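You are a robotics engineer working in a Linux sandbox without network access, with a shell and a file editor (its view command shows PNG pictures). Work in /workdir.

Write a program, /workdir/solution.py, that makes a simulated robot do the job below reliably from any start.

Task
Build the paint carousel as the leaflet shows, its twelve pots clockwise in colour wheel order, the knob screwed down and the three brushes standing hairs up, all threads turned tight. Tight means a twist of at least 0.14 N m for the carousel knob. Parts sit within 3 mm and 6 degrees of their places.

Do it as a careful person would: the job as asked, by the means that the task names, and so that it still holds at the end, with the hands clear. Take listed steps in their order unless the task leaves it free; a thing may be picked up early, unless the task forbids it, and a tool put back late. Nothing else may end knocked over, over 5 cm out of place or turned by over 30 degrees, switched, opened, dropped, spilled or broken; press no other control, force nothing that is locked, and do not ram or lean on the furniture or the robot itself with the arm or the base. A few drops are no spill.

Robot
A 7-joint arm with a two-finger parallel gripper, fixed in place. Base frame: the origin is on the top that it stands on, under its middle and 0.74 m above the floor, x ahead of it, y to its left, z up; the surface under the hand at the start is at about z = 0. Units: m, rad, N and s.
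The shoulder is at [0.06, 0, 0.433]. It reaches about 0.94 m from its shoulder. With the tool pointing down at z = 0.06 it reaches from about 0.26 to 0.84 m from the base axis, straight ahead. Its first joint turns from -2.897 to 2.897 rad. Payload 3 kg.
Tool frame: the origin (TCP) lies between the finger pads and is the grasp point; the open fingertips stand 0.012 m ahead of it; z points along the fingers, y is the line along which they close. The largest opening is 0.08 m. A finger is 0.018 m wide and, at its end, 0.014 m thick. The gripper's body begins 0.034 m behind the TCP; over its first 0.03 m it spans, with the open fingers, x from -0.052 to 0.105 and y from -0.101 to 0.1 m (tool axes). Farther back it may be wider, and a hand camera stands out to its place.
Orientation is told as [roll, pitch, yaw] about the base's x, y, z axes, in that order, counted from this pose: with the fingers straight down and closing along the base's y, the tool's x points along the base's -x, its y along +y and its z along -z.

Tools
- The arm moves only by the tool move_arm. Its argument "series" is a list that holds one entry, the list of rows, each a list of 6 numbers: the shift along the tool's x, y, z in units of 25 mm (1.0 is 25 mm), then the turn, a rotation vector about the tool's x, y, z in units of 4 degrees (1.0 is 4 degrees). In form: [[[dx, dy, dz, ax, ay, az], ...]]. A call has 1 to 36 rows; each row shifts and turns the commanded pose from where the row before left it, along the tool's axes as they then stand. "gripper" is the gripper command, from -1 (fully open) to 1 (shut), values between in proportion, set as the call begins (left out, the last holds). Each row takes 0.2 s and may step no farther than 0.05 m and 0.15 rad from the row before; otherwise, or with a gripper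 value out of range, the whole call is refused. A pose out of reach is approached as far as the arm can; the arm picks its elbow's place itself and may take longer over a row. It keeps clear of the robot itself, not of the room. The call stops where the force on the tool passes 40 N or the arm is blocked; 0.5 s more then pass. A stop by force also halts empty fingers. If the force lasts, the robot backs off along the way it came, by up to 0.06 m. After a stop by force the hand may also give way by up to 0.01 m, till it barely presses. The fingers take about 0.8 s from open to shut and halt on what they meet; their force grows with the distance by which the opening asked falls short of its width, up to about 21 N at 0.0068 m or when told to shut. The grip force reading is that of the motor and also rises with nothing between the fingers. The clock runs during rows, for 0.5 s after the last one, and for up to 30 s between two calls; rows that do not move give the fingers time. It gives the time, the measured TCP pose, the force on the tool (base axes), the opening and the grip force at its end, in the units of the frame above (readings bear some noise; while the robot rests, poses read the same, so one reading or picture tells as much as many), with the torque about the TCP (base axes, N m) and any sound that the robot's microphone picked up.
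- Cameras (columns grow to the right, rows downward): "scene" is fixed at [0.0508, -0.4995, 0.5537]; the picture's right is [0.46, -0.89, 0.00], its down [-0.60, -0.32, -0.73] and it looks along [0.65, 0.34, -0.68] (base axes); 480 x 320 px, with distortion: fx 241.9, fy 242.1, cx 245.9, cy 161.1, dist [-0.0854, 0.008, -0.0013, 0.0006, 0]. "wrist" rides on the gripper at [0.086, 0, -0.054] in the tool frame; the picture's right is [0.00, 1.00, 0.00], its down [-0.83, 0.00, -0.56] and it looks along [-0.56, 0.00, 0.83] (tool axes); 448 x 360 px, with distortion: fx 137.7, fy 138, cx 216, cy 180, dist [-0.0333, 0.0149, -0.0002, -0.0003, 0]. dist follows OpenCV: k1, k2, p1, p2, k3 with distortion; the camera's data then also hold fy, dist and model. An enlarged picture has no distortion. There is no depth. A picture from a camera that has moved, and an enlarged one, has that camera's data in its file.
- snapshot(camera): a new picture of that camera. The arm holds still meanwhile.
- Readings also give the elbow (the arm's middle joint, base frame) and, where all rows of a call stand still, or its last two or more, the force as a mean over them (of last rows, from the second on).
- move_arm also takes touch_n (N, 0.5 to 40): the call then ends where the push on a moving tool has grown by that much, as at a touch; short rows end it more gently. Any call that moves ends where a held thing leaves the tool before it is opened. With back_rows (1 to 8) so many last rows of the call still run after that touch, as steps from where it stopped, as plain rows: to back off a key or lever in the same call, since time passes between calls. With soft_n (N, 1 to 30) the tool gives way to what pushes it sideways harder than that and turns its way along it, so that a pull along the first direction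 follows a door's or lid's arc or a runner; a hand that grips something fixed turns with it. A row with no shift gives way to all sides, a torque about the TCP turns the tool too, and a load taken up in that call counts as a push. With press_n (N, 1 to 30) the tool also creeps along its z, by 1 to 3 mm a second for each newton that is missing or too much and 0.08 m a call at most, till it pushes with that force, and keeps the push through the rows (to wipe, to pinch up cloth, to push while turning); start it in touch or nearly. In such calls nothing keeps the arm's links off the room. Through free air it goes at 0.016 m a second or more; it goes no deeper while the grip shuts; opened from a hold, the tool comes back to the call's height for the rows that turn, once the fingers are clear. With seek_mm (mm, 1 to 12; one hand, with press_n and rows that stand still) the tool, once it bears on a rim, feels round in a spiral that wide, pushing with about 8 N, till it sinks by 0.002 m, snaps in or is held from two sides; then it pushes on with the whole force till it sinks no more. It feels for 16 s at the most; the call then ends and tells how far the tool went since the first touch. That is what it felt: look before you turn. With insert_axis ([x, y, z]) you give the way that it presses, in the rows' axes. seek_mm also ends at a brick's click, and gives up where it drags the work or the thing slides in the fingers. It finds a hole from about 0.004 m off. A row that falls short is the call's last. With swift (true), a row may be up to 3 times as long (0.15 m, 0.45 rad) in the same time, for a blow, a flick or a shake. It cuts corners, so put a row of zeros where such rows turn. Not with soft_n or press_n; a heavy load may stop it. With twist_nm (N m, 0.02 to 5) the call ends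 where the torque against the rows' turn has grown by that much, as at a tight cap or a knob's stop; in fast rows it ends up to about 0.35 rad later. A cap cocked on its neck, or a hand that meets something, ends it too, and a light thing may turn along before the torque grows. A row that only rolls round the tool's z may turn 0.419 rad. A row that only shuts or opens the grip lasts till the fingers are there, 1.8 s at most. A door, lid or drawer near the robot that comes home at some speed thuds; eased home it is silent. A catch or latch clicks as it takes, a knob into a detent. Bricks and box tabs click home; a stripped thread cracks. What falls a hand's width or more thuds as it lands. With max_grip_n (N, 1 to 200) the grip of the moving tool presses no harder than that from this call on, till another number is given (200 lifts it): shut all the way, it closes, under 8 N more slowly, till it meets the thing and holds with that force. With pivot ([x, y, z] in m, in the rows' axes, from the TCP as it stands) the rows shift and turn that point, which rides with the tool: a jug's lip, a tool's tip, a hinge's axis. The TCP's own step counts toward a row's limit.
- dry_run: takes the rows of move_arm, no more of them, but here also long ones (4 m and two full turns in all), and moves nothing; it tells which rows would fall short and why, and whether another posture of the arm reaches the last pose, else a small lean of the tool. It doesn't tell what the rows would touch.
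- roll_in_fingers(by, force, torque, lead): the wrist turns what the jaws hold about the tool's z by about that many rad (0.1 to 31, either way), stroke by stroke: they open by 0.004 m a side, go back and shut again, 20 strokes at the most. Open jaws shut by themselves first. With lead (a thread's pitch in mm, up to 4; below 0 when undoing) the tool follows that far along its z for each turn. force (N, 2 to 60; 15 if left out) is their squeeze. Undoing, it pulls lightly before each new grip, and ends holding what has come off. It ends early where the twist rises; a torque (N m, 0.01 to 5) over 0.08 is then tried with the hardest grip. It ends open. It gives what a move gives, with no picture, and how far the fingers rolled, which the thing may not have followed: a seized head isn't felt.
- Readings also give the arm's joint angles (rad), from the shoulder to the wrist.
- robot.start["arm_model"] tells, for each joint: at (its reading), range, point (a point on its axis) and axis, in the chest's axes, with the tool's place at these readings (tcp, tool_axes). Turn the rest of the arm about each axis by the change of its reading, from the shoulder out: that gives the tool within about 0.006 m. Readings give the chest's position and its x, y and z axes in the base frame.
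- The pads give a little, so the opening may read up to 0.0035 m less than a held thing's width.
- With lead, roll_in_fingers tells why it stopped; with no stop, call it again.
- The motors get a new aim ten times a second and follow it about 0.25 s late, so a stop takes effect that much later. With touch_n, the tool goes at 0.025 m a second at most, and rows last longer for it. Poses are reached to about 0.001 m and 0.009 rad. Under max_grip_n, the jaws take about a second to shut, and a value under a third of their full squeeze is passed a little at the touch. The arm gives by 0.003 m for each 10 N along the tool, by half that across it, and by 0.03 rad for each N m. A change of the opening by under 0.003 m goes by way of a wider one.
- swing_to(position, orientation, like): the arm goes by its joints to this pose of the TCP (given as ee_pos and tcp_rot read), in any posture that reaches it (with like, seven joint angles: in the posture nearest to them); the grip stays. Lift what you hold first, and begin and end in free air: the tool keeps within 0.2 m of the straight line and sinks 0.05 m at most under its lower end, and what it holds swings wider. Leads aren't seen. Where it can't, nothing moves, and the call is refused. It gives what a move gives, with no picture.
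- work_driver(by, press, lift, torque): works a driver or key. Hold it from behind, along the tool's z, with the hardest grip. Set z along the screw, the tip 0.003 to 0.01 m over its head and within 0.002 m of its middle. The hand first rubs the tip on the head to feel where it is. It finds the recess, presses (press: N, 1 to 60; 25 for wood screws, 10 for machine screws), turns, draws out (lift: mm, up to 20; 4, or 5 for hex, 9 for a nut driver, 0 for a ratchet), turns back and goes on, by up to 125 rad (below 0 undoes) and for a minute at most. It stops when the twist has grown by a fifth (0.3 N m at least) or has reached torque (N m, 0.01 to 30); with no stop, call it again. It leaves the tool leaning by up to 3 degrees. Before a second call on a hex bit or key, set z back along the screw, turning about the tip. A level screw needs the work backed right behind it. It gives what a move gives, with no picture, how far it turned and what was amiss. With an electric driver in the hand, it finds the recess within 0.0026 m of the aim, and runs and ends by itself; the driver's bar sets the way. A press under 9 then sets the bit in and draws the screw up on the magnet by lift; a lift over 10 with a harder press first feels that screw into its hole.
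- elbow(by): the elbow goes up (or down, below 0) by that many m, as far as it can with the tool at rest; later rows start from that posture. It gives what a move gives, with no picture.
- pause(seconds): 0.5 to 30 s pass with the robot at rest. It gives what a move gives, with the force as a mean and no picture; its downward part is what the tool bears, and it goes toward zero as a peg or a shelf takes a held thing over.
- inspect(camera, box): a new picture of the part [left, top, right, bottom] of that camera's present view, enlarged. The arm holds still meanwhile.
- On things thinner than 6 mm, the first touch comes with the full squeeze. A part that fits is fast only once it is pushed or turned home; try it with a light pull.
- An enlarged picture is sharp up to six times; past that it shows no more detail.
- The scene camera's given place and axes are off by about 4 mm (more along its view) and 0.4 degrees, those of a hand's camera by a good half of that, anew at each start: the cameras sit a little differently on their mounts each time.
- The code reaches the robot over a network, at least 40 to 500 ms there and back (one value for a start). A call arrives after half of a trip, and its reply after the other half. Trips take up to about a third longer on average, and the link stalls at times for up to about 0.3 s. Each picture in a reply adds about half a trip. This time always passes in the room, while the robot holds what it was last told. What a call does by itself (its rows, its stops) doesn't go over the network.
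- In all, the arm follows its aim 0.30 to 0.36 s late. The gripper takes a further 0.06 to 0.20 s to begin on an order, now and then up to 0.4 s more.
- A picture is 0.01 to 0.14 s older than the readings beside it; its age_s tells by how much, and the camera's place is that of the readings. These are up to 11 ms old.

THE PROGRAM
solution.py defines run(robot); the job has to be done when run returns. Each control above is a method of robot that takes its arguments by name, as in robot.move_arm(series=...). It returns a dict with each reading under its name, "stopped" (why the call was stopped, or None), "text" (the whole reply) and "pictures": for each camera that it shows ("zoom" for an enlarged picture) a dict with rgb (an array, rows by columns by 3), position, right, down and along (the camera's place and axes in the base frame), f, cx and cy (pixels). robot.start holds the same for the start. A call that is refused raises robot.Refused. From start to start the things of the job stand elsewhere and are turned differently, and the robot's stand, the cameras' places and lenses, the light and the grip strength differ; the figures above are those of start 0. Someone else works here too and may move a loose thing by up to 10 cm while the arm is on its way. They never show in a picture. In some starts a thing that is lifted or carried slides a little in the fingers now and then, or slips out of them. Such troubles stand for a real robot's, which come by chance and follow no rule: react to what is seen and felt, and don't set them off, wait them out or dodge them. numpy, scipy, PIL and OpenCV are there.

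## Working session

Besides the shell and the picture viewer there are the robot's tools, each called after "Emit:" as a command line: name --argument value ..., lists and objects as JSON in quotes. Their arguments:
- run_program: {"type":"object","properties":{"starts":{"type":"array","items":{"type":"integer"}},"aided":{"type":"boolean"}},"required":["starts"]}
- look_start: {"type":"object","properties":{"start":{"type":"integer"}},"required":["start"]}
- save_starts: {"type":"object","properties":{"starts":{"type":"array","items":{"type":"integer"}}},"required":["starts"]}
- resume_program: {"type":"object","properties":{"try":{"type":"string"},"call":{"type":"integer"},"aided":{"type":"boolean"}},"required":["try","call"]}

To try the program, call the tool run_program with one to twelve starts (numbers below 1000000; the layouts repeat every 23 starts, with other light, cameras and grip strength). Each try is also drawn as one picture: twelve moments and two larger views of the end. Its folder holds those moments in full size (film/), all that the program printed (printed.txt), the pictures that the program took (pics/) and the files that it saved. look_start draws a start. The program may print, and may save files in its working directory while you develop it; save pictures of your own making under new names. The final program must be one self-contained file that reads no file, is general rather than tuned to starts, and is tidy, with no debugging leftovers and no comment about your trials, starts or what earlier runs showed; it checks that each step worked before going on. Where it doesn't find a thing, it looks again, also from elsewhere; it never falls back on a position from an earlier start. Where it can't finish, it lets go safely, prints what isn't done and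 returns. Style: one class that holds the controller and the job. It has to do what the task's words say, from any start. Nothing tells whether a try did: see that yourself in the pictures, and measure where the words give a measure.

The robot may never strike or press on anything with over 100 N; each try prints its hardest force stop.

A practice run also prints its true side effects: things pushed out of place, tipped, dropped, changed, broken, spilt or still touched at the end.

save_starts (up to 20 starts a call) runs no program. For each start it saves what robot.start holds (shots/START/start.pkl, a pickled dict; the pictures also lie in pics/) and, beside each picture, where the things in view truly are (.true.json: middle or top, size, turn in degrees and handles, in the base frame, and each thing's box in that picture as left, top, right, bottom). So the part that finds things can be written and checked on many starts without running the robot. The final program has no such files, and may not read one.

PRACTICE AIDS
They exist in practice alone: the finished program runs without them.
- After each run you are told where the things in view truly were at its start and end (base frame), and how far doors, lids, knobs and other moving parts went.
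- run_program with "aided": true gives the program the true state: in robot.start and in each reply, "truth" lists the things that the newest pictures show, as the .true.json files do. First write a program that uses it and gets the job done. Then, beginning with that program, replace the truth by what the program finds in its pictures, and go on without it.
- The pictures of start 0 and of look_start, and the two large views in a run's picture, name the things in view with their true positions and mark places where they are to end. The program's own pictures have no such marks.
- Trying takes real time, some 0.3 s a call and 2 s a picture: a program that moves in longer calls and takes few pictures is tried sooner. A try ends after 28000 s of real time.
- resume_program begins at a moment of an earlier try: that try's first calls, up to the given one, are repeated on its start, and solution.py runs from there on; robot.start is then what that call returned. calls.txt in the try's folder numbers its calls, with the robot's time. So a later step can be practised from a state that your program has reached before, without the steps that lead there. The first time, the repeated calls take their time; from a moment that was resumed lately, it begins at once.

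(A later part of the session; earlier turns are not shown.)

```bash
cd /workdir; cat src/40_measure.py
```

```text
    # ------------------------------------------------------------ measuring

    def snap(self, point=None, radius=0.):
        """A wrist picture, enlarged about a ball in the room, or of the whole view."""
        size, optics = np.array([448, 360]), self.optics
        low, half = np.zeros(2), size / 2
        if point is not None:
            local = CAMERA_AXES @ (self.axes.T @ (point - self.tcp) - CAMERA)
            depth = max(local[2], .02)
            stretch = np.linalg.norm(local) / depth
            half = size / 2 * np.clip(radius * stretch / depth * optics["f"] / 180, 1 / 6, 1)
            middle = local[:2] / depth * optics["f"] + [optics["cx"], optics["cy"]]
            low = np.clip(middle - half, 0, size - 2 * half)
        box = [int(round(edge)) for edge in (*low, *(low + 2 * half))]
        return self.make_view(self.robot.inspect(camera="wrist", box=box)["pictures"]["zoom"])

    def edges(self, view, points, tangents, reach, lens=None):
        """The strongest edge across the outline near each point: pixels, normals, weights."""
        pixels = self.project(view, points, lens)
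        along = self.project(view, points + 1e-4 * tangents, lens) - pixels
        along /= np.linalg.norm(along, axis=1, keepdims=True) + 1e-12
        normals = np.c_[along[:, 1], -along[:, 0]]
        steps = np.arange(-reach - 1, reach + 1.01, .5)
        profile = 0
        for shift in (-1, 0, 1):
            where = np.float32(pixels[:, None] + shift * along[:, None] + steps[:, None] * normals[:, None])
            profile += cv2.remap(view.rgb, where[..., 0], where[..., 1], cv2.INTER_LINEAR,
                                 borderMode=cv2.BORDER_REPLICATE) / 3
        slope = np.linalg.norm(profile[:, 2:] - profile[:, :-2], axis=2) / (profile[:, 1:-1].mean(2) + 60)
        steps, rows = steps[1:-1], np.arange(len(points))
        best = 1 + np.argmax((slope * np.exp(-.5 * (steps / reach)**2))[:, 1:-1], 1)
        before, peak, after = (slope[rows, best + k] for k in (-1, 0, 1))
        offsets = steps[best] + .5 * np.clip(.5 * (before - after) / np.minimum(before - 2 * peak + after, -1e-9), -1, 1)
        index = np.int32(np.clip(pixels.round(), 0, np.array(view.clear.shape[::-1]) - 1))
        visible = view.clear[index[:, 1], index[:, 0]] > 0
        weights = visible * (peak >= before) * (peak >= after) * np.minimum(peak / .05, 1)
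        return Record(pixels=pixels + offsets[:, None] * normals, normals=normals, weights=weights,
                      offsets=offsets, visible=visible)

    def edge_score(self, view, points, tangents, width):
        """How strongly the picture changes across each of many outlines, 0 to 1."""
        pixels = self.project(view, points)
        along = self.project(view, points + 1e-4 * tangents) - pixels
        across = along[..., ::-1] * [1, -1] / (np.linalg.norm(along, axis=-1, keepdims=True) + 1e-12)
        width = max(1., width * view.f / np.linalg.norm(points.mean((0, 1)) - view.position))
        rgb = cv2.GaussianBlur(view.rgb, (0, 0), width / 2)
        left, right = (cv2.remap(rgb, np.float32(pixels + side * across), None, cv2.INTER_LINEAR,
                                 borderMode=cv2.BORDER_REPLICATE) for side in (-width, width))
        slope = np.linalg.norm(left - right, axis=-1) / ((left + right).mean(-1) / 2 + 60)
        visible = cv2.remap(view.clear, np.float32(pixels), None, cv2.INTER_NEAREST)
        return (np.tanh(slope / .25) * visible).sum(-1) / np.maximum(visible.sum(-1), .6 * points.shape[1])

    def fit(self, views, outlines, place, guess, reaches=(.002, .001, .0005), spread=None, free_lens=False):
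        """Moves an outline onto the edges in the views.

        place(x) gives the outline's turn and shift for the unknowns x; with free_lens the last
        six of them are the camera's offset.  spread holds them near the guess.  Returns x and
        the share of the visible outline that lies on an edge.
        """
        x = guess = np.array(guess, float)

        def lens(x):
            return x[-6:] if free_lens else self.lens

        def posed(x):
            turn, shift = place(x)
            return [(points @ turn.T + shift, tangents @ turn.T) for points, tangents in outlines]

        def find(x, reach):
            return [self.edges(view, points, tangents, max(2., round(reach * scale)), lens(x))
                    for view, (points, tangents), scale in zip(views, posed(x), scales)]

        def misses(x):
            rows = [((self.project(view, points, lens(x)) - edge.pixels) * edge.normals).sum(1) * edge.weights
                    for view, (points, _), edge in zip(views, posed(x), found)]
            return np.concatenate(rows + ([] if spread is None else [(x - guess) / spread]))

        scales = [view.f / np.linalg.norm(points.mean(0) - view.position)
                  for view, (points, _) in zip(views, posed(x))]
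        for reach in reaches:
            found = find(x, reach)
            x = least_squares(misses, x, loss="cauchy", x_scale=1e-3, max_nfev=12,
                              f_scale=max(.6, reach * np.mean(scales) / 4)).x
        support = [np.sum(edge.weights * (np.abs(edge.offsets) < max(1.2, .0005 * scale)))
                   / max(edge.visible.sum(), 20) for edge, scale in zip(find(x, .001), scales)]
        return x, min(support)

    def colour_share(self, view, part, places):
        """For each place of a part's underside, how much of its face shows its colour there."""
        radius, height = part.shape.face
        face = np.vstack([circle([0, 0, height], radius * share, np.arange(count) * 2 * np.pi / count)
                          for share, count in ((.5, 8), (.8, 16))])
        pixels = np.float32(self.project(view, places[:, None] + face))
        match = colour_match(cv2.cvtColor(view.rgb, cv2.COLOR_RGB2HSV), part.colour)
        match, visible = (cv2.remap(layer, pixels, None, cv2.INTER_NEAREST) for layer in (match, view.clear))
        return (match * visible).sum(1) / np.maximum(visible.sum(1), 10)

    def locate(self, view, part, xy, z, window=.012):
        """An upright part near xy with its underside at z: its exact xy, or None."""
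        points, tangents = outline(part.shape.rims, self.eye(view)[0] - np.r_[xy, z])
        places = np.mgrid[-window:window:25j, -window:window:25j, :1].reshape(3, -1).T + np.r_[xy, z]
        colour = self.colour_share(view, part, places)
        best = np.argmax(self.edge_score(view, points + places[:, None], tangents, window / 12) * colour)
        if colour[best] < .4:
            return None
        found, support = self.fit([view], [(points, tangents)], lambda x: (np.eye(3), np.r_[x, z]),
                                  places[best, :2], (window / 8, .001, .0005))
        return found if support > .35 else None

    def sharpen(self, views, part, xy):
        """A part's place as measured in the view that shows it best."""
        def quality(view):
            point = np.r_[xy, part.shape.face[1]]
            column, row = np.int32(self.project(view, point))
            shown = 0 <= row < len(view.clear) and 0 <= column < view.clear.shape[1] and view.clear[row, column]
            return shown * view.f / np.linalg.norm(point - view.position)**3

        found = None if part.kind == "foot" else self.locate(max(views, key=quality), part, xy, part.z)
        return xy if found is None else found

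    def calibrate(self):
        """Finds the camera's offset on its mount from views all round the brush block."""
        block, views = self.parts["block"], []
        for k, turn in enumerate(np.linspace(-1.5, 3.2, 6)):
            lean, height, back = (.35, .17, 0) if k % 2 else (0, .27, .1)
            try:
                self.look_down(block.xy, height, lean, back, turn)
            except RuntimeError:
                continue
            views.append(self.snap(np.r_[block.xy, .04], .05))
        rough = [self.find_parts([view], [block], (block.xy - .07, block.xy + .07)) for view in views]
        places = [self.locate(view, block, found["block"][0], 0) if found else None
                  for view, found in zip(views, rough)]
        views = [view for view, xy in zip(views, places) if xy is not None]
        if len(views) < 4:
            raise RuntimeError("the brush block was not seen from enough sides")
        rim = ring_outline([[0, 0, .04]], block.shape.rims[0][0])
        guess = np.r_[np.mean([xy for xy in places if xy is not None], 0), self.lens]
        x, support = self.fit(views, [rim] * len(views), lambda x: (np.eye(3), np.r_[x[:2], 0]), guess,
                              (.012, .008, .005, .003, .002, .001, .0005, .0005),
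                              np.r_[1, 1, [.004] * 3, [.006] * 3], free_lens=True)
        if support < .6:
            raise RuntimeError("the views of the brush block disagree")
        block.xy, self.lens = x[:2], x[2:]

    def fit_leaflet(self, views):
        """Sets the leaflet's lower edge exactly, and the walls behind and beside the table."""
        sheet = self.leaflet
        edge = np.c_[np.linspace(-.19, .19, 60)[:, None] * sheet.along, np.zeros(60)]
        line = edge, np.tile(np.r_[sheet.along, 0], (60, 1))
        x, _ = self.fit(views, [line] * len(views),
                        lambda x: (turn_z(x[1]), np.r_[sheet.middle + x[0] * sheet.back, 0]),
                        (0, 0), (.012, .006, .003), (.01, .03))
        turn = turn_z(x[1])[:2, :2]
        sheet.middle, sheet.back, sheet.along = sheet.middle + x[0] * sheet.back, turn @ sheet.back, turn @ sheet.along
        self.walls[0] = np.r_[sheet.back, 0, sheet.back @ sheet.middle + LEAFLET.depth]

    def pinpoint(self, part, xy):
        """Looks for a part from above a place; True if it stands there."""
        self.look_down(xy, .3)
        view = self.snap(np.r_[xy, part.z], part.shape.face[0] + .05)
        self.hide_tall(view)
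        found = self.locate(view, part, xy, part.z, .024)
        if found is not None:
            part.xy = found
        return found is not None

    def follow_moves(self):
        """Looks round, and goes after any loose part that seems moved; True if the hand did go."""
        view = self.snap()
        self.hide_tall(view)
        middle, went = view.position[:2], False
        near = [part for part in self.loose() if part.xy is not None and np.linalg.norm(part.xy - middle) < .4]
        for name, (xy, score) in self.find_parts([view], near, (middle - .3, middle + .3)).items():
            part = self.parts[name]
            if (score > .6 and .015 < np.linalg.norm(xy - part.xy) < .15
                    and self.colour_share(view, part, np.r_[part.xy, part.z][None]) < .3):
                self.pinpoint(part, xy)
                went = True
        return went

    def hide_tall(self, view):
        """Hides the stand, the held part and the growing carousel in a view."""
        self.hide(view, box_skin(STAND.low, STAND.high, 1))
        if self.held:
            self.hide(view, self.load() @ self.axes.T + self.tcp, .002)
        for part in self.parts.values():
            if part.state == "mounted":
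                self.hide_part(view, part)

    def hide_part(self, view, part):
        for radius, z0, z1 in part.shape.solids:
            self.hide(view, ring_outline([[*part.xy, part.z + z] for z in (z0, z1)], radius + .002)[0])

    def measure_post(self):
        """Finds the post's tip from above, and what now lies around it."""
        foot = self.foot
        self.look_down(foot.xy, .3)
        if self.follow_moves():
            self.look_down(foot.xy, .3)
        if self.parts["turntable"].state != "mounted":
            found = self.find_parts([self.snap(np.r_[foot.xy, 0], .2)], [foot], (foot.xy - .2, foot.xy + .2))
            if not found:
                raise RuntimeError("the foot is not where it was")
            if np.linalg.norm(found["foot"][0] - foot.xy) > .015:
                self.set_post(found["foot"][0])
                self.look_down(foot.xy, .3)
        view = self.snap(np.r_[foot.xy, POST.top], .02)
        points, tangents = outline(foot.shape.rims, np.zeros(3))
        shifts = np.mgrid[-.012:.012:.0005, -.012:.012:.0005, :1].reshape(3, -1).T + np.r_[foot.xy, 0]
        rough = shifts[np.argmax(self.edge_score(view, points + shifts[:, None], tangents, .0005))]
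        xy, support = self.fit([view], [(points, tangents)], lambda x: (np.eye(3), np.r_[x, 0]), rough[:2],
                               (.0005, .0005))
        if support < .6:
            raise RuntimeError("the post's tip does not show")
        self.set_post(xy)

    def set_post(self, xy):
        for part in self.parts.values():
            if part.state == "mounted":
                part.xy = part.xy + xy - self.foot.xy
        self.foot.xy = xy

    def view_held(self):
        """An enlarged picture of the held part, and a rule that gives its turn and shift for a hold."""
        part, hold = self.held, self.hold
        middle = (np.array([0, 0, part.shape.solids[-1][2] / 2]) - hold.offset) @ tool_axes(0., hold.lean)
        size = max(np.hypot(radius, (z1 - z0) * .3) for radius, z0, z1 in part.shape.solids)
        view = self.snap(self.tcp + self.axes @ middle * (part.kind != "brush"), min(size + .014, .06))
        tool = view.axes.T @ CAMERA_AXES
        tcp, tool = view.position - tool @ CAMERA, self.axes

        def place(x):
            turn = tool @ tool_axes(0., x[3]).T
            return turn, tcp - turn @ x[:3]

        return view, place

    def learn_hold(self):
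        """While the gripped part still stands: where it is in the hand, and where its edges show."""
        view, place = self.view_held()
        hold, (eye, axes) = self.hold, self.eye(view)
        turn, shift = place(np.r_[hold.offset, hold.lean])
        points, tangents = outline(self.held.shape.rims, (eye - shift) @ turn)
        x, support = self.fit([view], [(points, tangents)], lambda x: place(np.r_[x, hold.offset[2], hold.lean]),
                              hold.offset[:2], (.0015, .001, .0005), spread=(.001, .0003))
        if support < .3:
            raise RuntimeError(f"the {self.held.name} does not sit properly in the hand")
        hold.offset[:2] = x
        turn, shift = place(np.r_[hold.offset, hold.lean])
        points = points @ turn.T + shift
        depth = (points - eye) @ axes[2] / view.f
        edge = self.edges(view, points, tangents @ turn.T, max(2., round(.0006 / depth.mean())))
        points += (edge.offsets * depth)[:, None] * edge.normals @ axes[:2]
        hold.outline = ((points - shift) @ turn)[edge.weights > .5], tangents[edge.weights > .5]

    def measure_hold(self):
        """Measures how the held part now sits between the fingers; True if it has slid."""
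        view, place = self.view_held()
        hold, (points, tangents) = self.hold, self.hold.outline
        start = np.r_[hold.offset, hold.lean]
        x, support = self.fit([view], [hold.outline], lambda x: place(np.r_[x, start[2:]]), start[:2], (.0005,))
        if support > .7 and np.linalg.norm(x - start[:2]) < .0005:
            return False
        tilt = .4 * (self.held.kind in ("pot", "brush", "turntable"))
        changes = np.mgrid[-.009:.0121:.001, :1, -.004:.0121:.002, -tilt:tilt + .01:.08].reshape(4, -1).T
        turns, shifts = map(np.array, zip(*map(place, start + changes)))
        turns = turns.transpose(0, 2, 1)
        scores = self.edge_score(view, points @ turns + shifts[:, None], tangents @ turns, .0007)
        scores -= .1 * np.abs(changes[:, 3])
        fits = [self.fit([view], [hold.outline], place, start + change, (.001, .0005, .0005),
                         spread=(.003, .0003, .001, .01 if tilt else 1e-4))
                for change in changes[np.argsort(-scores)[:5]]]
        x, support = max(fits, key=lambda fit: fit[1] - .3 * abs(fit[0][3] - start[3]))
        if support < .4:
            raise RuntimeError(f"the {self.held.name} does not sit properly in the hand")
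        self.hold = Record(offset=x[:3], lean=x[3], outline=hold.outline)
        return np.linalg.norm(x[:3] - start[:3]) > .0007

    def fit_turned(self, view, shown, period):
        """The turn about the post at which an outline centred on it best meets the edges."""
        angles = np.arange(0, period, .0005 / np.linalg.norm(shown[0][:, :2], axis=1).mean())
        turns = np.array([turn_z(angle).T for angle in angles])
        return angles[np.argmax(self.edge_score(view, shown[0] @ turns + np.r_[self.foot.xy, 0],
                                                shown[1] @ turns, .0012))]

    def read_wheel(self):
        """Looks down on the turntable: finds its pockets, and which pots sit in theirs."""
        self.look_down(self.foot.xy, .3)
        view = self.snap(np.r_[self.foot.xy, .06], .135)
        top, steps = POCKETS.floor + .046, -np.arange(12) * np.pi / 6
        chart = self.chart([view], top, self.foot.xy - .14, self.foot.xy + .14, .001)
        angles = np.radians(np.arange(360))
        cells = np.int32((.14 + POCKETS.ring * heading(angles)) / .001)
        shows = np.array([disc_response(colour_match(chart.hsv, pot.colour), .017, .001)[cells[:, 1], cells[:, 0]]
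                          for pot in self.pots])
        mounted = np.array([pot.state == "mounted" for pot in self.pots])
        if mounted.any():
            total = sum(np.roll(shows[k], 30 * k) for k in np.flatnonzero(mounted))
            angle = angles[np.argmax(total)]
        else:
            pockets = ring_outline(circle([0, 0, POCKETS.rim], POCKETS.ring, steps), POCKETS.radius)
            angle = self.fit_turned(view, pockets, np.pi / 6) + steps
            angle = angle[np.argmax(heading(angle) @ self.leaflet.back)]
        seated = mounted & (shows[np.arange(12), np.int32(np.degrees(angle + steps).round()) % 360] > .3)
        centres = circle([0, 0, 0], POCKETS.ring, steps)
        shown = joined(*[ring_outline([centre + [0, 0, top if full else POCKETS.rim]],
                                      .0167 if full else POCKETS.radius) for centre, full in zip(centres, seated)])
        x, support = self.fit([view], [shown], lambda x: (turn_z(x[2]), np.r_[x[:2], 0]),
                              np.r_[self.foot.xy, angle], (.003, .002, .001, .001))
        if support < .3 or np.linalg.norm(x[:2] - self.foot.xy) > .004:
            raise RuntimeError("the turntable's pockets do not show")
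        self.wheel_angle, self.pockets = x[2], x[:2] + POCKETS.ring * heading(x[2] + steps)
        for pot, pocket, full in zip(self.pots, self.pockets, seated):
            if full:
                pot.xy = pocket
        return view, seated

    def read_block(self):
        """Looks down on the mounted block: the places of its three brush holes."""
        self.look_down(self.foot.xy, .3)
        view = self.snap(np.r_[self.foot.xy, BRUSH_HOLES.rim], .04)
        for brush in self.brushes:
            if brush.state == "mounted":
                self.hide_part(view, brush)
        steps = np.arange(3) * 2 * np.pi / 3
        holes = ring_outline(circle([0, 0, BRUSH_HOLES.rim], BRUSH_HOLES.ring, steps), BRUSH_HOLES.radius)
        angle = self.fit_turned(view, holes, 2 * np.pi / 3)
        shown = joined(holes, ring_outline([[0, 0, BRUSH_HOLES.rim]], SHAPES["block"].rims[0][0]))
        x, support = self.fit([view], [shown], lambda x: (turn_z(x[2]), np.r_[x[:2], 0]),
                              np.r_[self.foot.xy, angle])
        if support < .4 or np.linalg.norm(x[:2] - self.foot.xy) > .003:
            raise RuntimeError("the block's holes do not show")
        return x[:2] + BRUSH_HOLES.ring * heading(x[2] + steps)
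```

```bash
cd /workdir; cat src/50_move.py
```

```text
    # ------------------------------------------------------------ moving

    def read(self, reading):
        """Takes in the robot's reply; notices when the held part has left the hand."""
        self.reading = reading
        self.tcp, self.joints = np.array(reading["ee_pos"]), np.array(reading["joint angles"])
        self.axes = Rotation.from_euler("xyz", reading["tcp_rot"]).as_matrix() @ TOOL_DOWN
        about = bearing(self.tcp) - self.joints[4] - self.joints[6]
        yaw = about + wrap(np.arctan2(-self.axes[0, 1], self.axes[1, 1]) - about)
        self.pose = np.r_[self.tcp, yaw, np.arctan2(self.axes[2, 0], -self.axes[2, 2])]
        self.opening = reading["gripper_width"]
        if self.held and self.opening < max(self.held.shape.grip[0], .005):
            part, self.held = self.held, None
            part.state, part.xy, part.z = "loose", None, part.shape.rest
            raise RuntimeError(f"the {part.name} slipped out of the fingers")
        return reading

    def follow(self, poses, **options):
        """Runs the tool through closely spaced poses; False if it was stopped."""
        for first in range(0, len(poses), 35):
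            rows, place, axes = [], self.tcp, self.axes
            for pose in poses[first:first + 35]:
                goal = tool_axes(pose[3], pose[4])
                turn = Rotation.from_matrix(axes.T @ goal).as_rotvec(degrees=True)
                rows.append([float(n) for n in (*((pose[:3] - place) @ axes / .025), *(turn / 4))])
                place, axes = pose[:3], goal
            if self.read(self.robot.move_arm(series=[rows + [[0.] * 6]], **options))["stopped"]:
                return False
            if np.linalg.norm(self.tcp - place) > .012:
                return False
        return True

    @staticmethod
    def line(start, end, step=.03):
        """Poses on the straight way from start (left out) to end."""
        count = max(np.linalg.norm(end[:3] - start[:3]) / step, np.linalg.norm(end[3:] - start[3:]) / .11, 1)
        return np.linspace(start, end, int(np.ceil(count)) + 1)[1:]

    @staticmethod
    def arc(start, end, step=.03):
        """Poses on a way that curves round the arm's base."""
        polar = [np.r_[np.linalg.norm(pose[:2] - WAIST), bearing(pose), pose[2:]] for pose in (start, end)]
        change = polar[1] - polar[0]
        length = np.linalg.norm([change[0], change[1] * max(polar[0][0], polar[1][0]), change[2]])
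        count = max(length / step, np.linalg.norm(change[3:]) / .11, 1)
        way = np.linspace(*polar, int(np.ceil(count)) + 1)[1:]
        return np.c_[WAIST + way[:, :1] * heading(way[:, 1]), way[:, 2:]]

    def go(self, pose):
        if not self.follow(self.line(self.pose, pose)):
            raise RuntimeError("the arm was held up")

    def feel(self, pose, step=.005, force=4.):
        """Moves slowly and stops at a touch; False if there was one."""
        return self.follow(self.line(self.pose, pose, step), touch_n=force)

    def settle(self, pose):
        """Takes out the arm's small errors at a pose."""
        for _ in range(2):
            if np.linalg.norm(self.tcp - pose[:3]) > .0008:
                self.follow(self.line(self.pose, pose))

    def seek(self):
        """Presses the held part down and feels round till it sinks."""
        self.read(self.robot.move_arm(series=[[[0.] * 6] * 3], press_n=7, seek_mm=3,
                                      insert_axis=(-self.axes[2]).tolist()))

    def set_jaws(self, opening):
        """Opens the jaws to a width; 0 shuts them hard."""
        command = float(np.clip(1 - opening / .04, -1, 1))
        self.read(self.robot.move_arm(series=[[[0.] * 6] * 3], gripper=command))

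    def swing(self, pose, joints):
        """Goes to a pose in the given posture, by the joints, if that way is clear."""
        way = np.linspace(self.joints, joints, 16)
        tcp, tool, _, _ = self.forward(way)
        if self.hand_gaps(tcp, tool, self.opening, self.load()).min() < .02 or self.arm_gaps(way).min() < .01:
            return False
        turn = Rotation.from_matrix(tool_axes(pose[3], pose[4]) @ TOOL_DOWN).as_euler("xyz")
        try:
            reading = self.robot.swing_to(position=pose[:3].tolist(), orientation=turn.tolist(),
                                          like=joints.tolist())
        except self.robot.Refused:
            return False
        self.read(self.robot.pause(seconds=.5))
        return not reading["stopped"]

    def travel(self, goal):
        """Goes up, across and down to a pose, as low as is safe."""
        load, start = self.load(), self.pose.copy()
        local = np.vstack([HAND, finger_points(self.opening)] + ([] if load is None else [load]))
        hang = max(-(local @ tool_axes(0., pose[4]).T)[:, 2].min() for pose in (start, goal))
        far = np.linalg.norm(goal[:2] - start[:2]) > .02 or np.abs(goal[3:] - start[3:]).max() > .1
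        for level in np.arange(min(start[2], goal[2]) if not far else .075 + hang, .56, .025):
            ends = [np.r_[pose[:2], max(level, pose[2]), pose[3:]] for pose in (start, goal)]
            way = self.arc(*ends, step=.015)
            gaps = self.pose_gaps(np.vstack([ends[0], way]), self.opening, load)
            if np.any(gaps.min(0) < np.minimum(gaps[[0, -1]].min(0) - .002, .025)):
                continue
            joints, reached = self.inverse(way)
            if gaps[-1].min() > MIN_GAP and reached[-1] and (self.arm_gaps(joints)[reached] > .02).all():
                break
        else:
            raise RuntimeError("there is no clear way for the arm")
        if ends[0][2] > start[2] + .002:
            self.go(ends[0])
        arrived = self.follow(self.arc(self.pose, ends[1]))
        if self.reading["stopped"] and np.linalg.norm(self.reading["ft_force"]) > 10:
            raise RuntimeError("the arm met something on its way")
        arrived &= np.abs(self.pose[3:] - goal[3:]).max() < .04
        if not arrived or np.abs(self.joints - joints[-1]).max() > .45:
            if not self.swing(ends[1], joints[-1]) and not arrived:
                raise RuntimeError("the arm cannot get there")
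        if np.linalg.norm(self.tcp - goal[:3]) > .002:
            self.go(goal)

    def look_down(self, xy, height, lean=.35, back=0., turn=None):
        """Puts the camera over a place, or back from it, at this height or the least one that is safe."""
        side = bearing(xy)
        turns = np.arange(-1.75, 3.4, .25)
        wish = self.pose[3] - bearing(self.pose) if turn is None else turn
        turns = turns[np.argsort(np.abs(turns - wish))][:None if turn is None else 5]
        for level in np.arange(height, .55, .04):
            yaws = side + turns
            camera = np.c_[xy - back * heading(yaws), level + 0 * yaws]
            poses = np.c_[camera - tool_axes(yaws, lean) @ CAMERA, yaws, lean + 0 * yaws]
            poses = poses[self.pose_gaps(poses, self.opening, self.load()).min(1) > .025]
            if len(poses):
                joints, reached = self.inverse(poses)
                poses = poses[reached & (self.arm_gaps(joints) > .025)]
            if len(poses):
                self.travel(poses[0])
                return
        raise RuntimeError("the camera cannot get a view from above")

    # ------------------------------------------------------------ planning grips

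    def way_out(self, pose, opening, load, lift, skip):
        """Poses that lead from a pose up into free air: a lift, maybe a step aside, then up."""
        local = np.vstack([HAND, finger_points(opening)] + ([] if load is None else [load]))
        clear = max(.068 - (local @ tool_axes(0., pose[4]).T)[:, 2].min(), pose[2] + lift + .03)
        asides = [np.zeros(2)] + [distance * heading(pose[3] + k * np.pi / 4)
                                  for distance in (.02, .045, .08, .12) for k in (4, 0, 3, 5, 1, 7, 2, 6)]
        best = None
        for aside in asides:
            for rise in (lift, lift + .02)[:1 + aside.any()]:
                corners = [pose + np.r_[0, 0, rise, 0, 0], pose + np.r_[aside, rise, 0, 0],
                           np.r_[pose[:2] + aside, clear, pose[3:]]]
                above = np.r_[corners[2][:2], max(clear, .26), pose[3:]]
                way = np.vstack([corners[:1], self.line(corners[0], corners[1], .012),
                                 self.line(corners[1], above, .018)])
                gap = self.pose_gaps(way, opening, load, skip).min()
                if gap > MIN_GAP and (best is None or gap > best[0] + .002):
                    best = gap, corners if aside.any() else corners[2:]
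            if best and best[0] > min(.008, self.pose_gaps(pose[None], opening, None, skip).min() - .002):
                break

    def plan_reach(self, part, hold, xy, z, taking):
        """The best way for the hand to take a part from a place, or to leave it there."""
        opening, load = self.jaw_opening(part), self.load_points(part, hold)
        yaws = bearing(xy) + np.arange(-1.85, 3.5, np.radians(5))
        poses = np.c_[np.tile(np.r_[xy, z + hold.offset[2]], (len(yaws), 1)), yaws, hold.lean + 0 * yaws]
        gaps = self.pose_gaps(poses, opening, skip=[part.name])
        poses, gaps = poses[gaps.min(1) > MIN_GAP], gaps[gaps.min(1) > MIN_GAP]
        if not len(poses):
            return None
        joints, reached = self.inverse(poses)
        gaps = np.c_[gaps, self.arm_gaps(joints)]
        slack = np.minimum(joints - self.model["range"][:, 0], self.model["range"][:, 1] - joints).min(1)
        costs = ((np.maximum(.018 - gaps, 0) / .01)**2).sum(1) + np.maximum(.35 - slack, 0) * 3
        costs += .05 * np.abs(poses[:, 3] - bearing(xy) - self.pose[3] + bearing(self.pose))
        costs += .1 * np.abs(joints[:, 4])
        usable = np.flatnonzero(reached & (gaps.min(1) > MIN_GAP))
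        mounting = not taking and z > .02
        skip = [part.name] + ["rack"] * (part.kind == "brush")
        lift = POST.top + .012 - z if mounting and part.kind != "pot" else .02 if mounting else part.shape.free
        for k in usable[np.argsort(costs[usable])][:12]:
            full = self.way_out(poses[k], 2 * part.shape.grip[0], load, lift, skip)
            empty = full and self.way_out(poses[k], opening, None, max(lift, .01), [part.name])
            if empty:
                joints, reached = self.inverse(np.array([*full, *empty]))
                if reached.all() and self.arm_gaps(joints).min() > MIN_GAP:
                    return Record(pose=poses[k], full=full, empty=empty, hold=hold, cost=costs[k])
        return None

    @staticmethod
    def jaw_opening(part):
        return 2 * part.shape.grip[0] + (.012 if part.kind == "pot" else .016)

    @staticmethod
    def usual_hold(part, lean):
        """The grip on a standing part, high enough for the fingertips to miss the table."""
        tip = .012 * np.cos(lean) + .0095 * abs(np.sin(lean)) + .0025
        return Record(offset=np.array([0, 0, max(part.shape.grip[1], tip - part.z)]), lean=lean)

    def plan_drop(self, part, hold, xy, z):
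        """As plan_reach; a part that goes on the post is let go as low as the hand can take it."""
        for height in np.arange(z, POST.shoulder - .008, .004) if z > .02 and part.kind in SEATS else ():
            plan = self.plan_reach(part, hold, xy, height, False)
            if plan:
                plan.cost += (height - z) * 60
                return plan
        return self.plan_reach(part, hold, xy, z, False)

    def plan_move(self, part, xy, z, leans):
        """The grip that suits both the taking and the leaving of a part, or None."""
        best = None
        for rank, lean in enumerate(leans):
            if best and best[0] < .4 * rank:
                break
            hold = self.usual_hold(part, lean)
            take = self.plan_reach(part, hold, part.xy, part.z, True)
            leave = take and self.plan_drop(part, hold, xy, z)
            if leave and (best is None or take.cost + leave.cost + .4 * rank < best[0]):
                best = take.cost + leave.cost + .4 * rank, take

    def free_spots(self, part, near):
        """Places on the table with room for a part and the hand, best first."""
        grid = np.stack(np.meshgrid(*[np.arange(a, b, .02) for a, b in zip(*self.bounds)]), -1).reshape(-1, 2)
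        radius, reach = part.shape.solids[0][0], np.linalg.norm(grid - WAIST, axis=1)
        grid = grid[self.open_ground(grid) & self.on_table(grid, radius + .06) & (reach > .3) & (reach < .72)
                    & (np.linalg.norm(grid - self.foot.xy, axis=1) > .21 + radius)]
        column = np.stack([np.c_[grid, np.full(len(grid), z)] for z in (.012, .08)], 1)
        room = self.gaps(column, radius + .06, [part.name]).min(1) + .06
        cost = np.linalg.norm(grid - near, axis=1) - 6 * room
        spots = []
        for xy in grid[np.argsort(cost)][np.sort(cost) < np.inf][:150]:
            if all(np.linalg.norm(xy - other) > .06 for other in spots):
                spots.append(xy)
        return spots[:6]
```

```bash
cd /workdir; cat src/60_job.py; cat dev/tail.py dev/off.py dev/ed.py dev/lg.sh dev/a2.py dev/q1.py dev/a3.py
```

```text
    # ------------------------------------------------------------ handling parts

    def take(self, part, xy, z, leans):
        """Picks a part up with a grip that can leave it at the given place; False if there is none."""
        for attempt in range(5):
            plan = self.plan_move(part, xy, z, leans)
            if plan is None:
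                return False
            self.set_jaws(self.jaw_opening(part))
            self.travel(plan.empty[-1])
            if attempt < 2 and self.follow_moves():
                continue
            radius, height = part.shape.face
            view = self.snap(np.r_[part.xy, part.z + height], radius + .022)
            self.hide_tall(view)
            found = self.locate(view, part, part.xy, part.z)
            if found is None:
                part.xy = None
                raise RuntimeError(f"the {part.name} is not where it was")
            shift, part.xy = np.r_[found - plan.pose[:2], 0, 0, 0], found
            if self.pose_gaps((plan.pose + shift)[None], self.jaw_opening(part), skip=[part.name]).min() > .002:
                break
        else:
            raise RuntimeError(f"the {part.name} does not keep still")
        pose = plan.pose + shift
        self.settle(plan.empty[-1] + shift)
        for corner in [*plan.empty[-2::-1], plan.pose]:
            if not self.feel(corner + shift, .01):
                for way_back in plan.empty:
                    if way_back[2] >= self.tcp[2] - .003:
                        self.go(way_back + shift)
                raise RuntimeError(f"the hand touched something on its way to the {part.name}")
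        self.settle(pose)
        self.set_jaws(0)
        if abs(self.opening + .0007 - 2 * part.shape.grip[0]) > .003:
            self.set_jaws(self.jaw_opening(part))
            for corner in plan.empty:
                self.go(corner + shift)
            raise RuntimeError(f"the jaws missed the {part.name}")
        offset = (self.tcp - np.r_[part.xy, part.z]) @ turn_z(self.pose[3]) * [1, 0, 1]
        if part.kind == "washer" and part.z > 0:
            self.peg = part.xy
        self.held, self.hold, part.state = part, Record(offset=offset, lean=self.pose[4]), "held"
        self.learn_hold()
        self.follow(self.line(self.pose, pose + [0, 0, part.shape.free, 0, 0], .006))
        for corner in plan.full:
            self.go(corner + shift)
        return True

    def pose_for(self, xy, z, yaw):
        """The pose that has the held part upright with its underside at this place."""
        return np.r_[np.r_[xy, z] + turn_z(yaw) @ self.hold.offset, yaw, self.hold.lean]

    def underside(self):
        return self.tcp[2] - self.hold.offset[2]

    def bring(self, xy, z):
        """Carries the held part over a place; returns the plan for leaving it there."""
        part = self.held
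        for _ in range(4):
            plan = self.plan_drop(part, self.hold, xy, z)
            if plan is None:
                raise RuntimeError(f"the hand has no room to set the {part.name} down")
            plan.z = plan.pose[2] - self.hold.offset[2]
            self.travel(plan.full[-1])
            if not self.measure_hold():
                break
        for corner in plan.full[-2::-1]:
            self.feel(corner)
        return plan

    def insert(self, xy, yaw, rim, depth):
        """Lowers the held part past a rim that may catch it."""
        firm = self.held.kind in SEATS
        for attempt in range(5):
            aim = xy + .0012 * (attempt > 1 and not firm) * heading(yaw + attempt * 2.1)
            for z in (rim + .012, rim + .005):
                if not self.feel(self.pose_for(aim, z, yaw)) and self.underside() > rim + .014:
                    raise RuntimeError(f"something is in the way of the {self.held.name}")
            if self.measure_hold():
                continue
            self.feel(self.pose_for(aim, rim - depth - .001, yaw), .002)
            if self.underside() > rim - depth + .0012 and not self.measure_hold() and firm:
                self.seek()
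            if self.underside() < rim - depth + .0012:
                return
        raise RuntimeError(f"the {self.held.name} does not go in")

    def lower(self, z, seated):
        """Lowers the held part straight down to a height; if it is to be seated there, till it bears."""
        def step_to(height):
            return self.pose + [0, 0, height - self.underside(), 0, 0]

        for _ in range(8):
            before = self.underside()
            if before < z + .005 or self.feel(step_to(z + .004 * seated), force=6.):
                break
            if self.held.kind in SEATS and abs(self.underside() - POST.shoulder) < .005:
                self.seek()
            elif self.underside() > before - .001:
                break
        if self.underside() > z + .007:
            raise RuntimeError(f"the {self.held.name} is held up on its way down")
        if seated and self.underside() > z - .001:
            self.feel(step_to(z - .002), .0015, 3.)

    def release(self, plan, xy, z, state):
        part, self.held = self.held, None
        part.xy, part.z, part.state = np.array(xy), z, state
        shift = np.r_[self.tcp[:2] - plan.pose[:2], 0, 0, self.pose[4] - plan.pose[4]]
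        self.set_jaws(self.jaw_opening(part))
        self.follow(self.line(self.pose, self.pose + [0, 0, .012 * (len(plan.empty) == 1), 0, 0], .006))
        for corner in plan.empty:
            self.go(corner + shift)

    def put_down(self, spots):
        """Stands the held part on the table at the first of these spots that the hand can use."""
        part = self.held
        xy = next((xy for xy in spots if self.plan_reach(part, self.hold, xy, 0, False)), None)
        if xy is None:
            raise RuntimeError(f"there is no room for the {part.name}")
        plan = self.bring(xy, 0)
        self.lower(0, True)
        self.release(plan, xy, 0, "loose")

    def move_aside(self, part):
        """Carries a part to an open place on the table."""
        spots = self.free_spots(part, part.xy)
        if not any(self.take(part, xy, 0, UPRIGHT) for xy in spots[:3]):
            raise RuntimeError(f"the hand cannot get at the {part.name}")
        self.put_down(spots)

    def fetch(self, part, xy, z, leans=None):
        """Picks a part up for a place, by way of an open spot if it stands awkwardly."""
        leans = leans or part.shape.leans
        if not self.take(part, xy, z, leans):
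            self.move_aside(part)
            if not self.take(part, xy, z, leans):
                raise RuntimeError(f"no grip on the {part.name} suits its place")

    # ------------------------------------------------------------ the job

    def survey(self):
        """Sweeps the camera over the table from high up."""
        def station(side):
            return np.r_[WAIST + .35 * heading(side), .5, side, .08]

        self.go(np.r_[self.tcp[:2], max(self.tcp[2], .42), self.pose[3:]])
        views = []
        for direction in (-1, 1):
            side = 0 if direction < 0 else .45
            while abs(side) < 1.9:
                if not self.follow(self.arc(self.pose, station(side), .04)):
                    break
                for box in ([0, 0, 448, 360], [122, 0, 310, 151], [142, 118, 290, 237]):
                    views.append(self.make_view(self.robot.inspect(camera="wrist", box=box)["pictures"]["zoom"]))
                hsv = cv2.cvtColor(views[-3].rgb[60:225], cv2.COLOR_RGB2HSV)
                green = colour_match(hsv, ((105, 160), (.2, .55), (45, 200))) > .5
                if (green[:, 250:] if direction > 0 else green[:, :182]).mean() < .04:
                    break
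                side += direction * .45
        return views

    def find_all(self, views):
        if not self.rack or all(brush.state == "loose" for brush in self.brushes):
            self.find_rack(views)
            if self.rack:
                for k, brush in enumerate(self.brushes):
                    brush.xy = self.rack.xy + (k - 1) * RACK.pitch * heading(self.rack.angle)
        large = [part for part in [self.foot, *self.loose()] if part.state == "loose" and part.shape.face[0] > .027]
        small = [part for part in self.loose() if part.shape.face[0] < .027]
        for part in large + small:
            part.xy = None
        for group in (large, small):
            for name, (xy, _) in self.find_parts(views, group).items():
                self.parts[name].xy = self.sharpen(views, self.parts[name], xy)

    def get_bearings(self):
        """Maps the table, calibrates the camera, and maps it again with the calibrated camera."""
        views = self.survey()
        self.map_room(views)
        self.find_all(views)
        if self.foot.xy is None or self.parts["block"].xy is None:
            raise RuntimeError("the foot or the brush block was not found")
        self.calibrate()
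        self.map_room(views)
        self.fit_leaflet(views)
        self.find_all(views)

    def make_room(self):
        """Moves away the parts that the turntable would land on or cover."""
        for _ in range(8):
            crowding = [part for part in self.loose() if part.kind != "turntable" and part.xy is not None
                        and np.linalg.norm(part.xy - self.foot.xy) < .14 + part.shape.face[0]]
            if not crowding:
                return
            self.move_aside(max(crowding, key=lambda part: part.shape.face[1]))
            self.measure_post()

    def thread_on(self, part):
        """Slides the washer, turntable, sleeve or block down the post."""
        seat = SEATS[part.kind]
        if part.kind in ("washer", "turntable"):
            self.measure_post()
        if part.kind == "turntable":
            self.make_room()
        self.fetch(part, self.foot.xy, seat)
        plan = self.bring(self.foot.xy, seat)
        self.insert(self.foot.xy, plan.pose[3], POST.top, .006)
        self.lower(plan.z, plan.z < seat + .001)
        self.release(plan, self.foot.xy, seat, "mounted")

    def seat_pot(self, pot):
        if self.wheel_angle is None:
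            self.read_wheel()
        number = list(WHEEL).index(pot.name)
        self.fetch(pot, self.pockets[number], POCKETS.floor)
        plan = self.bring(self.pockets[number], POCKETS.floor)
        self.insert(self.pockets[number], plan.pose[3], POCKETS.rim, .005)
        self.lower(POCKETS.floor - .002, True)
        self.release(plan, self.pockets[number], POCKETS.floor, "mounted")
        if not self.read_wheel()[1][number]:
            raise RuntimeError(f"the {pot.name} pot is not in its pocket")

    def screw_knob(self, knob):
        self.fetch(knob, self.foot.xy, SEATS["knob"], (0,))
        plan = self.bring(self.foot.xy, SEATS["knob"])
        self.insert(self.foot.xy, plan.pose[3], POST.top, .003)
        self.held, knob.state, knob.xy, knob.z = None, "mounted", self.foot.xy, SEATS["knob"]
        rolled = 0
        while rolled < 70:
            reading = self.read(self.robot.roll_in_fingers(by=18, force=15, torque=.19, lead=POST.lead_mm))
            rolled += max(reading["fingers rolled"], 3)
            if reading["stopped"]:
                break
        self.set_jaws(0)
        twists = []
        for _ in range(12):
            self.read(self.robot.move_arm(series=[[[0, 0, 0, 0, 0, .6], [0] * 6, [0] * 6]]))
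            twists.append(self.reading["ft_torque"][2])
            if np.sum(np.array(twists) > POST.tight + .04) >= 2:
                break
        self.set_jaws(self.jaw_opening(knob))
        self.go(self.pose + [0, 0, .05, 0, 0])

    def stand_brush(self, brush):
        holes = self.read_block()
        taken = [other.xy for other in self.brushes if other.state == "mounted"]
        holes = [xy for xy in holes if all(np.linalg.norm(xy - other) > .015 for other in taken)]
        xy = max(holes, key=lambda xy: np.linalg.norm(xy - WAIST))
        self.fetch(brush, xy, BRUSH_HOLES.floor)
        plan = self.bring(xy, BRUSH_HOLES.floor)
        self.insert(xy, plan.pose[3], BRUSH_HOLES.rim, .005)
        self.lower(BRUSH_HOLES.floor, True)
        self.release(plan, xy, BRUSH_HOLES.floor, "mounted")

    def step(self, part):
        steps = {"pot": self.seat_pot, "knob": self.screw_knob, "brush": self.stand_brush}
        steps.get(part.kind, self.thread_on)(part)

    def build(self):
        if not self.lens.any():
            self.get_bearings()
        for part in list(self.parts.values())[1:]:
            if part.state != "mounted":
                self.step(part)


def run(robot):
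    CarouselBuilder(robot).build()


# ================================================================ DEV ONLY
import pickle, time, traceback, base64, sys, os, zlib
STATE = None
DEVOPT = {}
#STATE_HERE
np.set_printoptions(precision=4, suppress=True, linewidth=220)
LOG = open("log.txt", "w")
DEPTH = [0]


def log(*a):
    LOG.write("  " * DEPTH[0] + " ".join(str(x) for x in a) + "\n"); LOG.flush()


def short(x):
    if isinstance(x, Record):
        if hasattr(x, "name"): return x.name
        if hasattr(x, "rgb"): return "view"
        if hasattr(x, "pose"): return "plan(%s cost %.2f nfull %d nempty %d)" % (x.pose, x.cost, len(x.full), len(x.empty))
        if hasattr(x, "offset"): return "hold(%s %.3f)" % (x.offset, x.lean)
        return "rec"
    if isinstance(x, (list, tuple)): return "[" + ",".join(short(y) for y in x[:8]) + "]"
    if isinstance(x, dict): return "{" + ",".join(k + ":" + short(v) for k, v in x.items()) + "}"
    if isinstance(x, np.ndarray): return str(x) if x.size < 14 and x.dtype != object else "arr%s" % (x.shape,)
    if isinstance(x, (float, np.floating)): return "%.4f" % x
    return str(x)


class Spy:
    def __init__(self, robot):
        self._r, self.n, self.start, self.Refused, self.truth = robot, DEVOPT.get("call", 0), robot.start, robot.Refused, {}
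        self.keep(robot.start)

    def keep(self, r):
        t = r.get("truth")
        if t:
            for th in (t["things"] if isinstance(t, dict) else t):
                self.truth[th["name"]] = (self.n, th)

    def __getattr__(self, name):
        f = getattr(self._r, name)

        def call(**k):
            self.n += 1
            r = f(**k)
            self.keep(r)
            a = {q: v for q, v in k.items() if q != "series"}
            if name == "inspect": log("#%d inspect" % self.n, a["box"])
            else:
                log("#%d %s t=%.0f rows=%s" % (self.n, name, r["t"], len(k["series"][0]) if "series" in k else ""), short(a) if name != "swing_to" else "", r["ee_pos"], "F", r.get("mean force", r["ft_force"]), "T", r["ft_torque"], "w", r["gripper_width"], r["finger_force"],
                    "STOP " + r["stopped"][:60] if r["stopped"] else "", {q: v for q, v in r.items() if q not in ("t", "ee_pos", "tcp_rot", "ft_force", "mean force", "ft_torque", "gripper_width", "finger_force", "joint angles", "elbow", "chest position", "chest axes", "stopped", "text", "pictures", "truth") and "joints allow" not in q} or "",
                    *[l for l in r["text"].split("\n") if "sound" in l or "heard" in l])
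            return r
        return call


NAMES = {"foot": "carousel foot", "washer": "bronze washer", "turntable": "pot turntable", "sleeve": "spacer sleeve", "block": "brush block", "knob": "carousel knob"}
QUIET = set("colour_share edge_score plan_drop sharpen set_post view_held forward inverse obstacles gaps hand_gaps pose_gaps arm_gaps load_points load make_view balance hide eye project chart on_table open_ground edges read follow line arc go feel settle set_jaws way_out plan_reach jaw_opening usual_hold pose_for underside loose hide_tall hide_part snap fit".split())


def wrapm(name, f):
    def g(self, *a, **k):
        if name in ("step",):
            d = {q: v for q, v in self.__dict__.items() if q not in ("robot", "reading", "views")}
            pickle.dump(d, open("state_%04d.pkl" % self.robot.n, "wb"))
        log(">", name, *[short(x) for x in a], *["%s=%s" % (q, short(v)) for q, v in k.items()])
        DEPTH[0] += 1; t = time.process_time()
        try:
            r = f(self, *a, **k)
        except Exception as e:
            DEPTH[0] -= 1
            log("! %s %r" % (name, e)); raise
        DEPTH[0] -= 1
        t = time.process_time() - t
        extra = ""
        if name in ("measure_hold", "learn_hold"): extra = short(self.hold)
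        if name == "measure_post": extra = short(self.foot.xy)
        if name == "calibrate": extra = short(self.lens)
        if name == "read_wheel": extra = "angle %.4f centre %s" % (self.wheel_angle, self.pockets.mean(0))
        part = a[1] if name == "locate" else self.foot if name == "measure_post" else self.held if name in ("measure_hold", "learn_hold") else None
        if part is not None:
            th = self.robot.truth.get(NAMES.get(part.name, part.name + " paint pot"))
            if th:
                extra += " TRUE@%d %s" % (th[0], {q: v for q, v in th[1].items() if q not in ("name", "box")})
                if name in ("measure_hold", "learn_hold"):
                    extra += " EST %s" % (self.tcp - self.axes @ tool_axes(0., self.hold.lean).T @ (self.hold.offset - [0, 0, part.shape.solids[-1][2] / 2]))
        if r is not None or extra or t > 1.5: log("<", name, short(r) if r is not None else "", extra, "cpu %.1f" % t if t > 1.5 else "")
        return r
    return g


def devfit(self, views, outlines, place, guess, *a, **k):
    x, support = _fit(self, views, outlines, place, guess, *a, **k)
    who = sys._getframe(1).f_code.co_name
    log("fit", who, short(x), "support %.2f" % support)
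    if len(views) == 1:
        turn, shift = place(x)
        im = np.clip(views[0].rgb, 0, 255).astype("uint8")
        im[views[0].clear == 0] //= 2
        im = cv2.resize(im, None, fx=1.5, fy=1.5, interpolation=cv2.INTER_CUBIC)
        for p in (self.project(views[0], outlines[0][0] @ turn.T + shift) + .5) * 1.5 - .5:
            if np.abs(p).max() < 3000: cv2.circle(im, tuple(int(round(v * 16)) for v in p), 16, (255, 0, 255), -1, cv2.LINE_AA, 4)
        cv2.putText(im, "%.2f" % support, (4, 40), 0, .6, (255, 255, 0), 1)
        fn = "f%04d_%s.jpg" % (self.robot.n, who)
        if support >= BEST.get(fn, -1):
            BEST[fn] = support
            cv2.imwrite(fn, im[..., ::-1])
    return x, support


BEST = {}
_fit = CarouselBuilder.fit
CarouselBuilder.fit = devfit
for _n, _f in list(vars(CarouselBuilder).items()):
    if callable(_f) and not _n.startswith("_") and _n not in QUIET and not isinstance(_f, staticmethod):
        setattr(CarouselBuilder, _n, wrapm(_n, _f))


def run(robot):
    spy = Spy(robot)
    try:
        if STATE:
            c = CarouselBuilder.__new__(CarouselBuilder)
            c.__dict__.update(pickle.loads(zlib.decompress(base64.b64decode(STATE))))
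            for p in c.parts.values(): p.shape = SHAPES[p.kind]
            c.robot = spy; c.read(spy.start)
        else:
            c = CarouselBuilder(spy)
        c.build()
    except Exception:
        log(traceback.format_exc()); print(traceback.format_exc()[-120:])
    log("cpu total %.0f" % time.process_time())
import sys,glob,json,pickle,numpy as np,cv2
sys.path.insert(0,'/workdir/dev')
import sol
from sol import *
from m import mont
from types import SimpleNamespace as NS
np.set_printoptions(precision=4,suppress=True,linewidth=200)
def pic(f):
    j=json.load(open(f[:-4]+'.json')); j['rgb']=cv2.imread(f)[...,::-1].copy(); return j
def fresh(s):
    st=pickle.load(open(f'/workdir/shots/{s}/start.pkl','rb')); return sol.CarouselBuilder(NS(start=st))
def state(f):
    c=CarouselBuilder.__new__(CarouselBuilder); c.__dict__.update(pickle.load(open(f,'rb')))
    for p in c.parts.values(): p.shape=SHAPES[p.kind]
    return c
def zooms(run): return sorted(glob.glob(sorted(glob.glob(f'/workdir/runs/{run}*'),key=len)[0]+'/pics/*zoom.png'),key=lambda f:int(f.split('/')[-1].split('_')[0]))
import glob
def rep(old,new,count=1):
    hits=[(p,open(p).read()) for p in sorted(glob.glob('/workdir/src/*.py'))]
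    hits=[(p,s) for p,s in hits if old in s]
    assert len(hits)==1 and hits[0][1].count(old)==count,(len(hits),[h[1].count(old) for h in hits],old)
    open(hits[0][0],'w').write(hits[0][1].replace(old,new))
def setdef(name,text):
    """replace a method (4-space indent) or function by name"""
    import re
    for p in sorted(glob.glob('/workdir/src/*.py')):
        s=open(p).read()
        m=re.search(r'^( *)(@staticmethod\n *)?def %s\(.*\n((\1 +.*)?\n)*'%name,s,re.M)
        if m:
            body=m.group(0); tail=body[len(body.rstrip('\n')):]
            open(p,'w').write(s[:m.start()]+(text.strip('\n')+tail if text else '')+s[m.end():]); return
    raise KeyError(name)
def after(name,text):
    import re
    for p in sorted(glob.glob('/workdir/src/*.py')):
        s=open(p).read()
        m=re.search(r'^( *)(@staticmethod\n *)?def %s\(.*\n((\1 +.*)?\n)*'%name,s,re.M)
        if m:
            e=m.start()+len(m.group(0).rstrip('\n'))
            open(p,'w').write(s[:e]+('\n\n' if m.group(1) else '\n\n\n')+text.strip('\n')+s[e:]); return
    raise KeyError(name)
#!/bin/sh
# lg.sh RUN [from-pattern] : condensed log
grep -v "inspect\|find_parts\|> travel\|> plan_move\|> locate\|> fetch\|> look_down\|< fetch\|< step\|< thread_on\|> refresh\|> measure_hold\|> learn_hold\|^  File\|^    [a-z~]" $(ls -d runs/$1* | sort | head -1)/log.txt | sed 's/^ *//; s/move_arm //; s/T \[[^]]*\] //; s/.size.: \[[^]]*\], //; s/stopped in row/row/; s/: the force on the tool changed.*/ touch/' | awk -v p="$2" 'p==""||index($0,p){f=1} f' | cut -c1-${3:-190}
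# offline: survey perception incl. sharpen on the saved surveys
import sys; sys.path.insert(0,'/workdir/dev')
from q1 import *
for s in range(int(sys.argv[1]),int(sys.argv[2])):
    st=pickle.load(open(f'/workdir/shots/{s}/start.pkl','rb')); c=sol.CarouselBuilder(NS(start=st))
    V=[c.make_view(und(p)) for az,ps in survey(s) for p in ps]
    if s==10: c.lens=np.array([.002,.0009,-.0058,.0053,-.003,0])
    c.map_room(V); c.find_all(V); T=truth(s)
    err={n:(np.linalg.norm(p.xy-T[NM.get(n,n)][:2])*1e3 if p.xy is not None else 999) for n,p in c.parts.items() if NM.get(n,n) in T or p.xy is None}
    print(s,' '.join('%s:%.0f'%(n[:3],e) for n,e in err.items()))
import sys,time; sys.path.insert(0,'/workdir/dev')
from p0 import *
import sol
np.set_printoptions(precision=3,suppress=True,linewidth=200)
NM={'foot':'carousel foot','washer':'bronze washer','turntable':'pot turntable','sleeve':'spacer sleeve','block':'brush block','knob':'carousel knob'}
def setup(s):
    st=pickle.load(open(f'/workdir/shots/{s}/start.pkl','rb')); c=sol.CarouselBuilder(NS(start=st))
    V=[c.make_view(und(p)) for az,ps in survey(s) for p in ps]
    c.map_room(V); c.fit_leaflet(V); rk=c.find_rack(V); sc={}
    for names in (['foot','turntable','block'],list(sol.WHEEL)+['washer','sleeve','knob']):
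        for n,(xy,q) in c.find_parts(V,[c.parts[n] for n in names]).items(): c.parts[n].xy=xy; sc[n]=q
    return c,V,rk,sc
if __name__=='__main__':
  ims=[]
  for s in range(int(sys.argv[1]),int(sys.argv[2])):
    t=time.time(); c,V,rk,sc=setup(s); T=truth(s)
    err={n:(np.linalg.norm(p.xy-T[NM.get(n,n)][:2])*1e3 if p.xy is not None else 999) for n,p in c.parts.items() if NM.get(n,n) in T or p.xy is None}
    lo=sorted(sc,key=sc.get)[:3]
    print(s,'%.1fs'%(time.time()-t),'tab',c.table[:2,3]+c.table[2:,3],'leaf %.3f gap %.3f'%(c.leaflet.half,(c.leaflet.middle-c.parts['foot'].xy)@c.leaflet.back),'rack %.2f'%rk,'low',[(n,round(float(sc[n]),2)) for n in lo],'bad',{n:round(e) for n,e in err.items() if e>7})
    ch=c.chart(V,0.03,*c.bounds,0.003); im=np.clip(cv2.cvtColor(ch.hsv,cv2.COLOR_HSV2RGB),0,255).astype('uint8'); px=lambda xy:tuple(int(v) for v in (xy-c.bounds[0])/0.003)
    for n,p in c.parts.items():
        if p.xy is not None: cv2.circle(im,px(p.xy),int(p.shape.face[0]/0.003)+3,{'knob':(255,0,0),'sleeve':(0,255,255),'block':(255,0,255)}.get(n,(255,255,255)),1)
    L=c.leaflet; cv2.line(im,px(L.middle-L.along*L.half),px(L.middle+L.along*L.half),(255,0,0),1)
    cv2.line(im,px(c.rack.xy-.07*sol.heading(c.rack.angle)),px(c.rack.xy+.07*sol.heading(c.rack.angle)),(0,255,0),1)
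    im[~c.on_table(ch.xy)]//=3
    ims.append(im[::-1].copy())
  mont(ims[:8],'/workdir/view/m.png',4); mont(ims[8:16] or ims,'/workdir/view/m1.png',4); mont(ims[16:] or ims,'/workdir/view/m2.png',4)
from off import *
def draw(c,V,cell=.004):
    ch=c.chart(V,0.0,(-.7,-1.2),(1.3,1.2),cell); im=np.clip(cv2.cvtColor(ch.hsv,cv2.COLOR_HSV2RGB),0,255).astype('uint8'); px=lambda xy:tuple(int(v) for v in (xy-np.array([-.7,-1.2]))/cell)
    im[~ch.seen]=0
    for n,p in c.parts.items():
        if p.xy is not None: cv2.circle(im,px(p.xy),int(p.shape.face[0]/cell)+2,{'knob':(255,0,0),'sleeve':(0,255,255),'block':(255,0,255)}.get(n,(255,255,255)),1)
    L=c.leaflet; cv2.line(im,px(L.middle-L.along*L.half),px(L.middle+L.along*L.half),(255,0,0),1)
    for w in c.walls:
        p=w[:2]*w[3]; d=np.array([-w[1],w[0]])*2; cv2.line(im,px(p-d),px(p+d),(0,255,255),1)
    t=np.uint8(c.on_table(ch.xy)); im[(cv2.dilate(t,np.ones((3,3)))-t)>0]=(255,255,0)
    return im[::-1].copy()
def survey_views(c,run):
    Z=[pic(f) for f in zooms(run)]; n=0
    while n<len(Z) and Z[n]['position'][2]>.5: n+=1
    return [c.make_view(p) for p in Z[:n]]
if __name__=='__main__':
    ims=[]
    for run in sys.argv[1:]:
        c=fresh(int(run.split('start')[1])%23); V=survey_views(c,run); c.map_room(V); c.find_all(V); ims.append(draw(c,V))
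    mont(ims,'/workdir/view/m.png',4,.8 if len(ims)>3 else 1)
```

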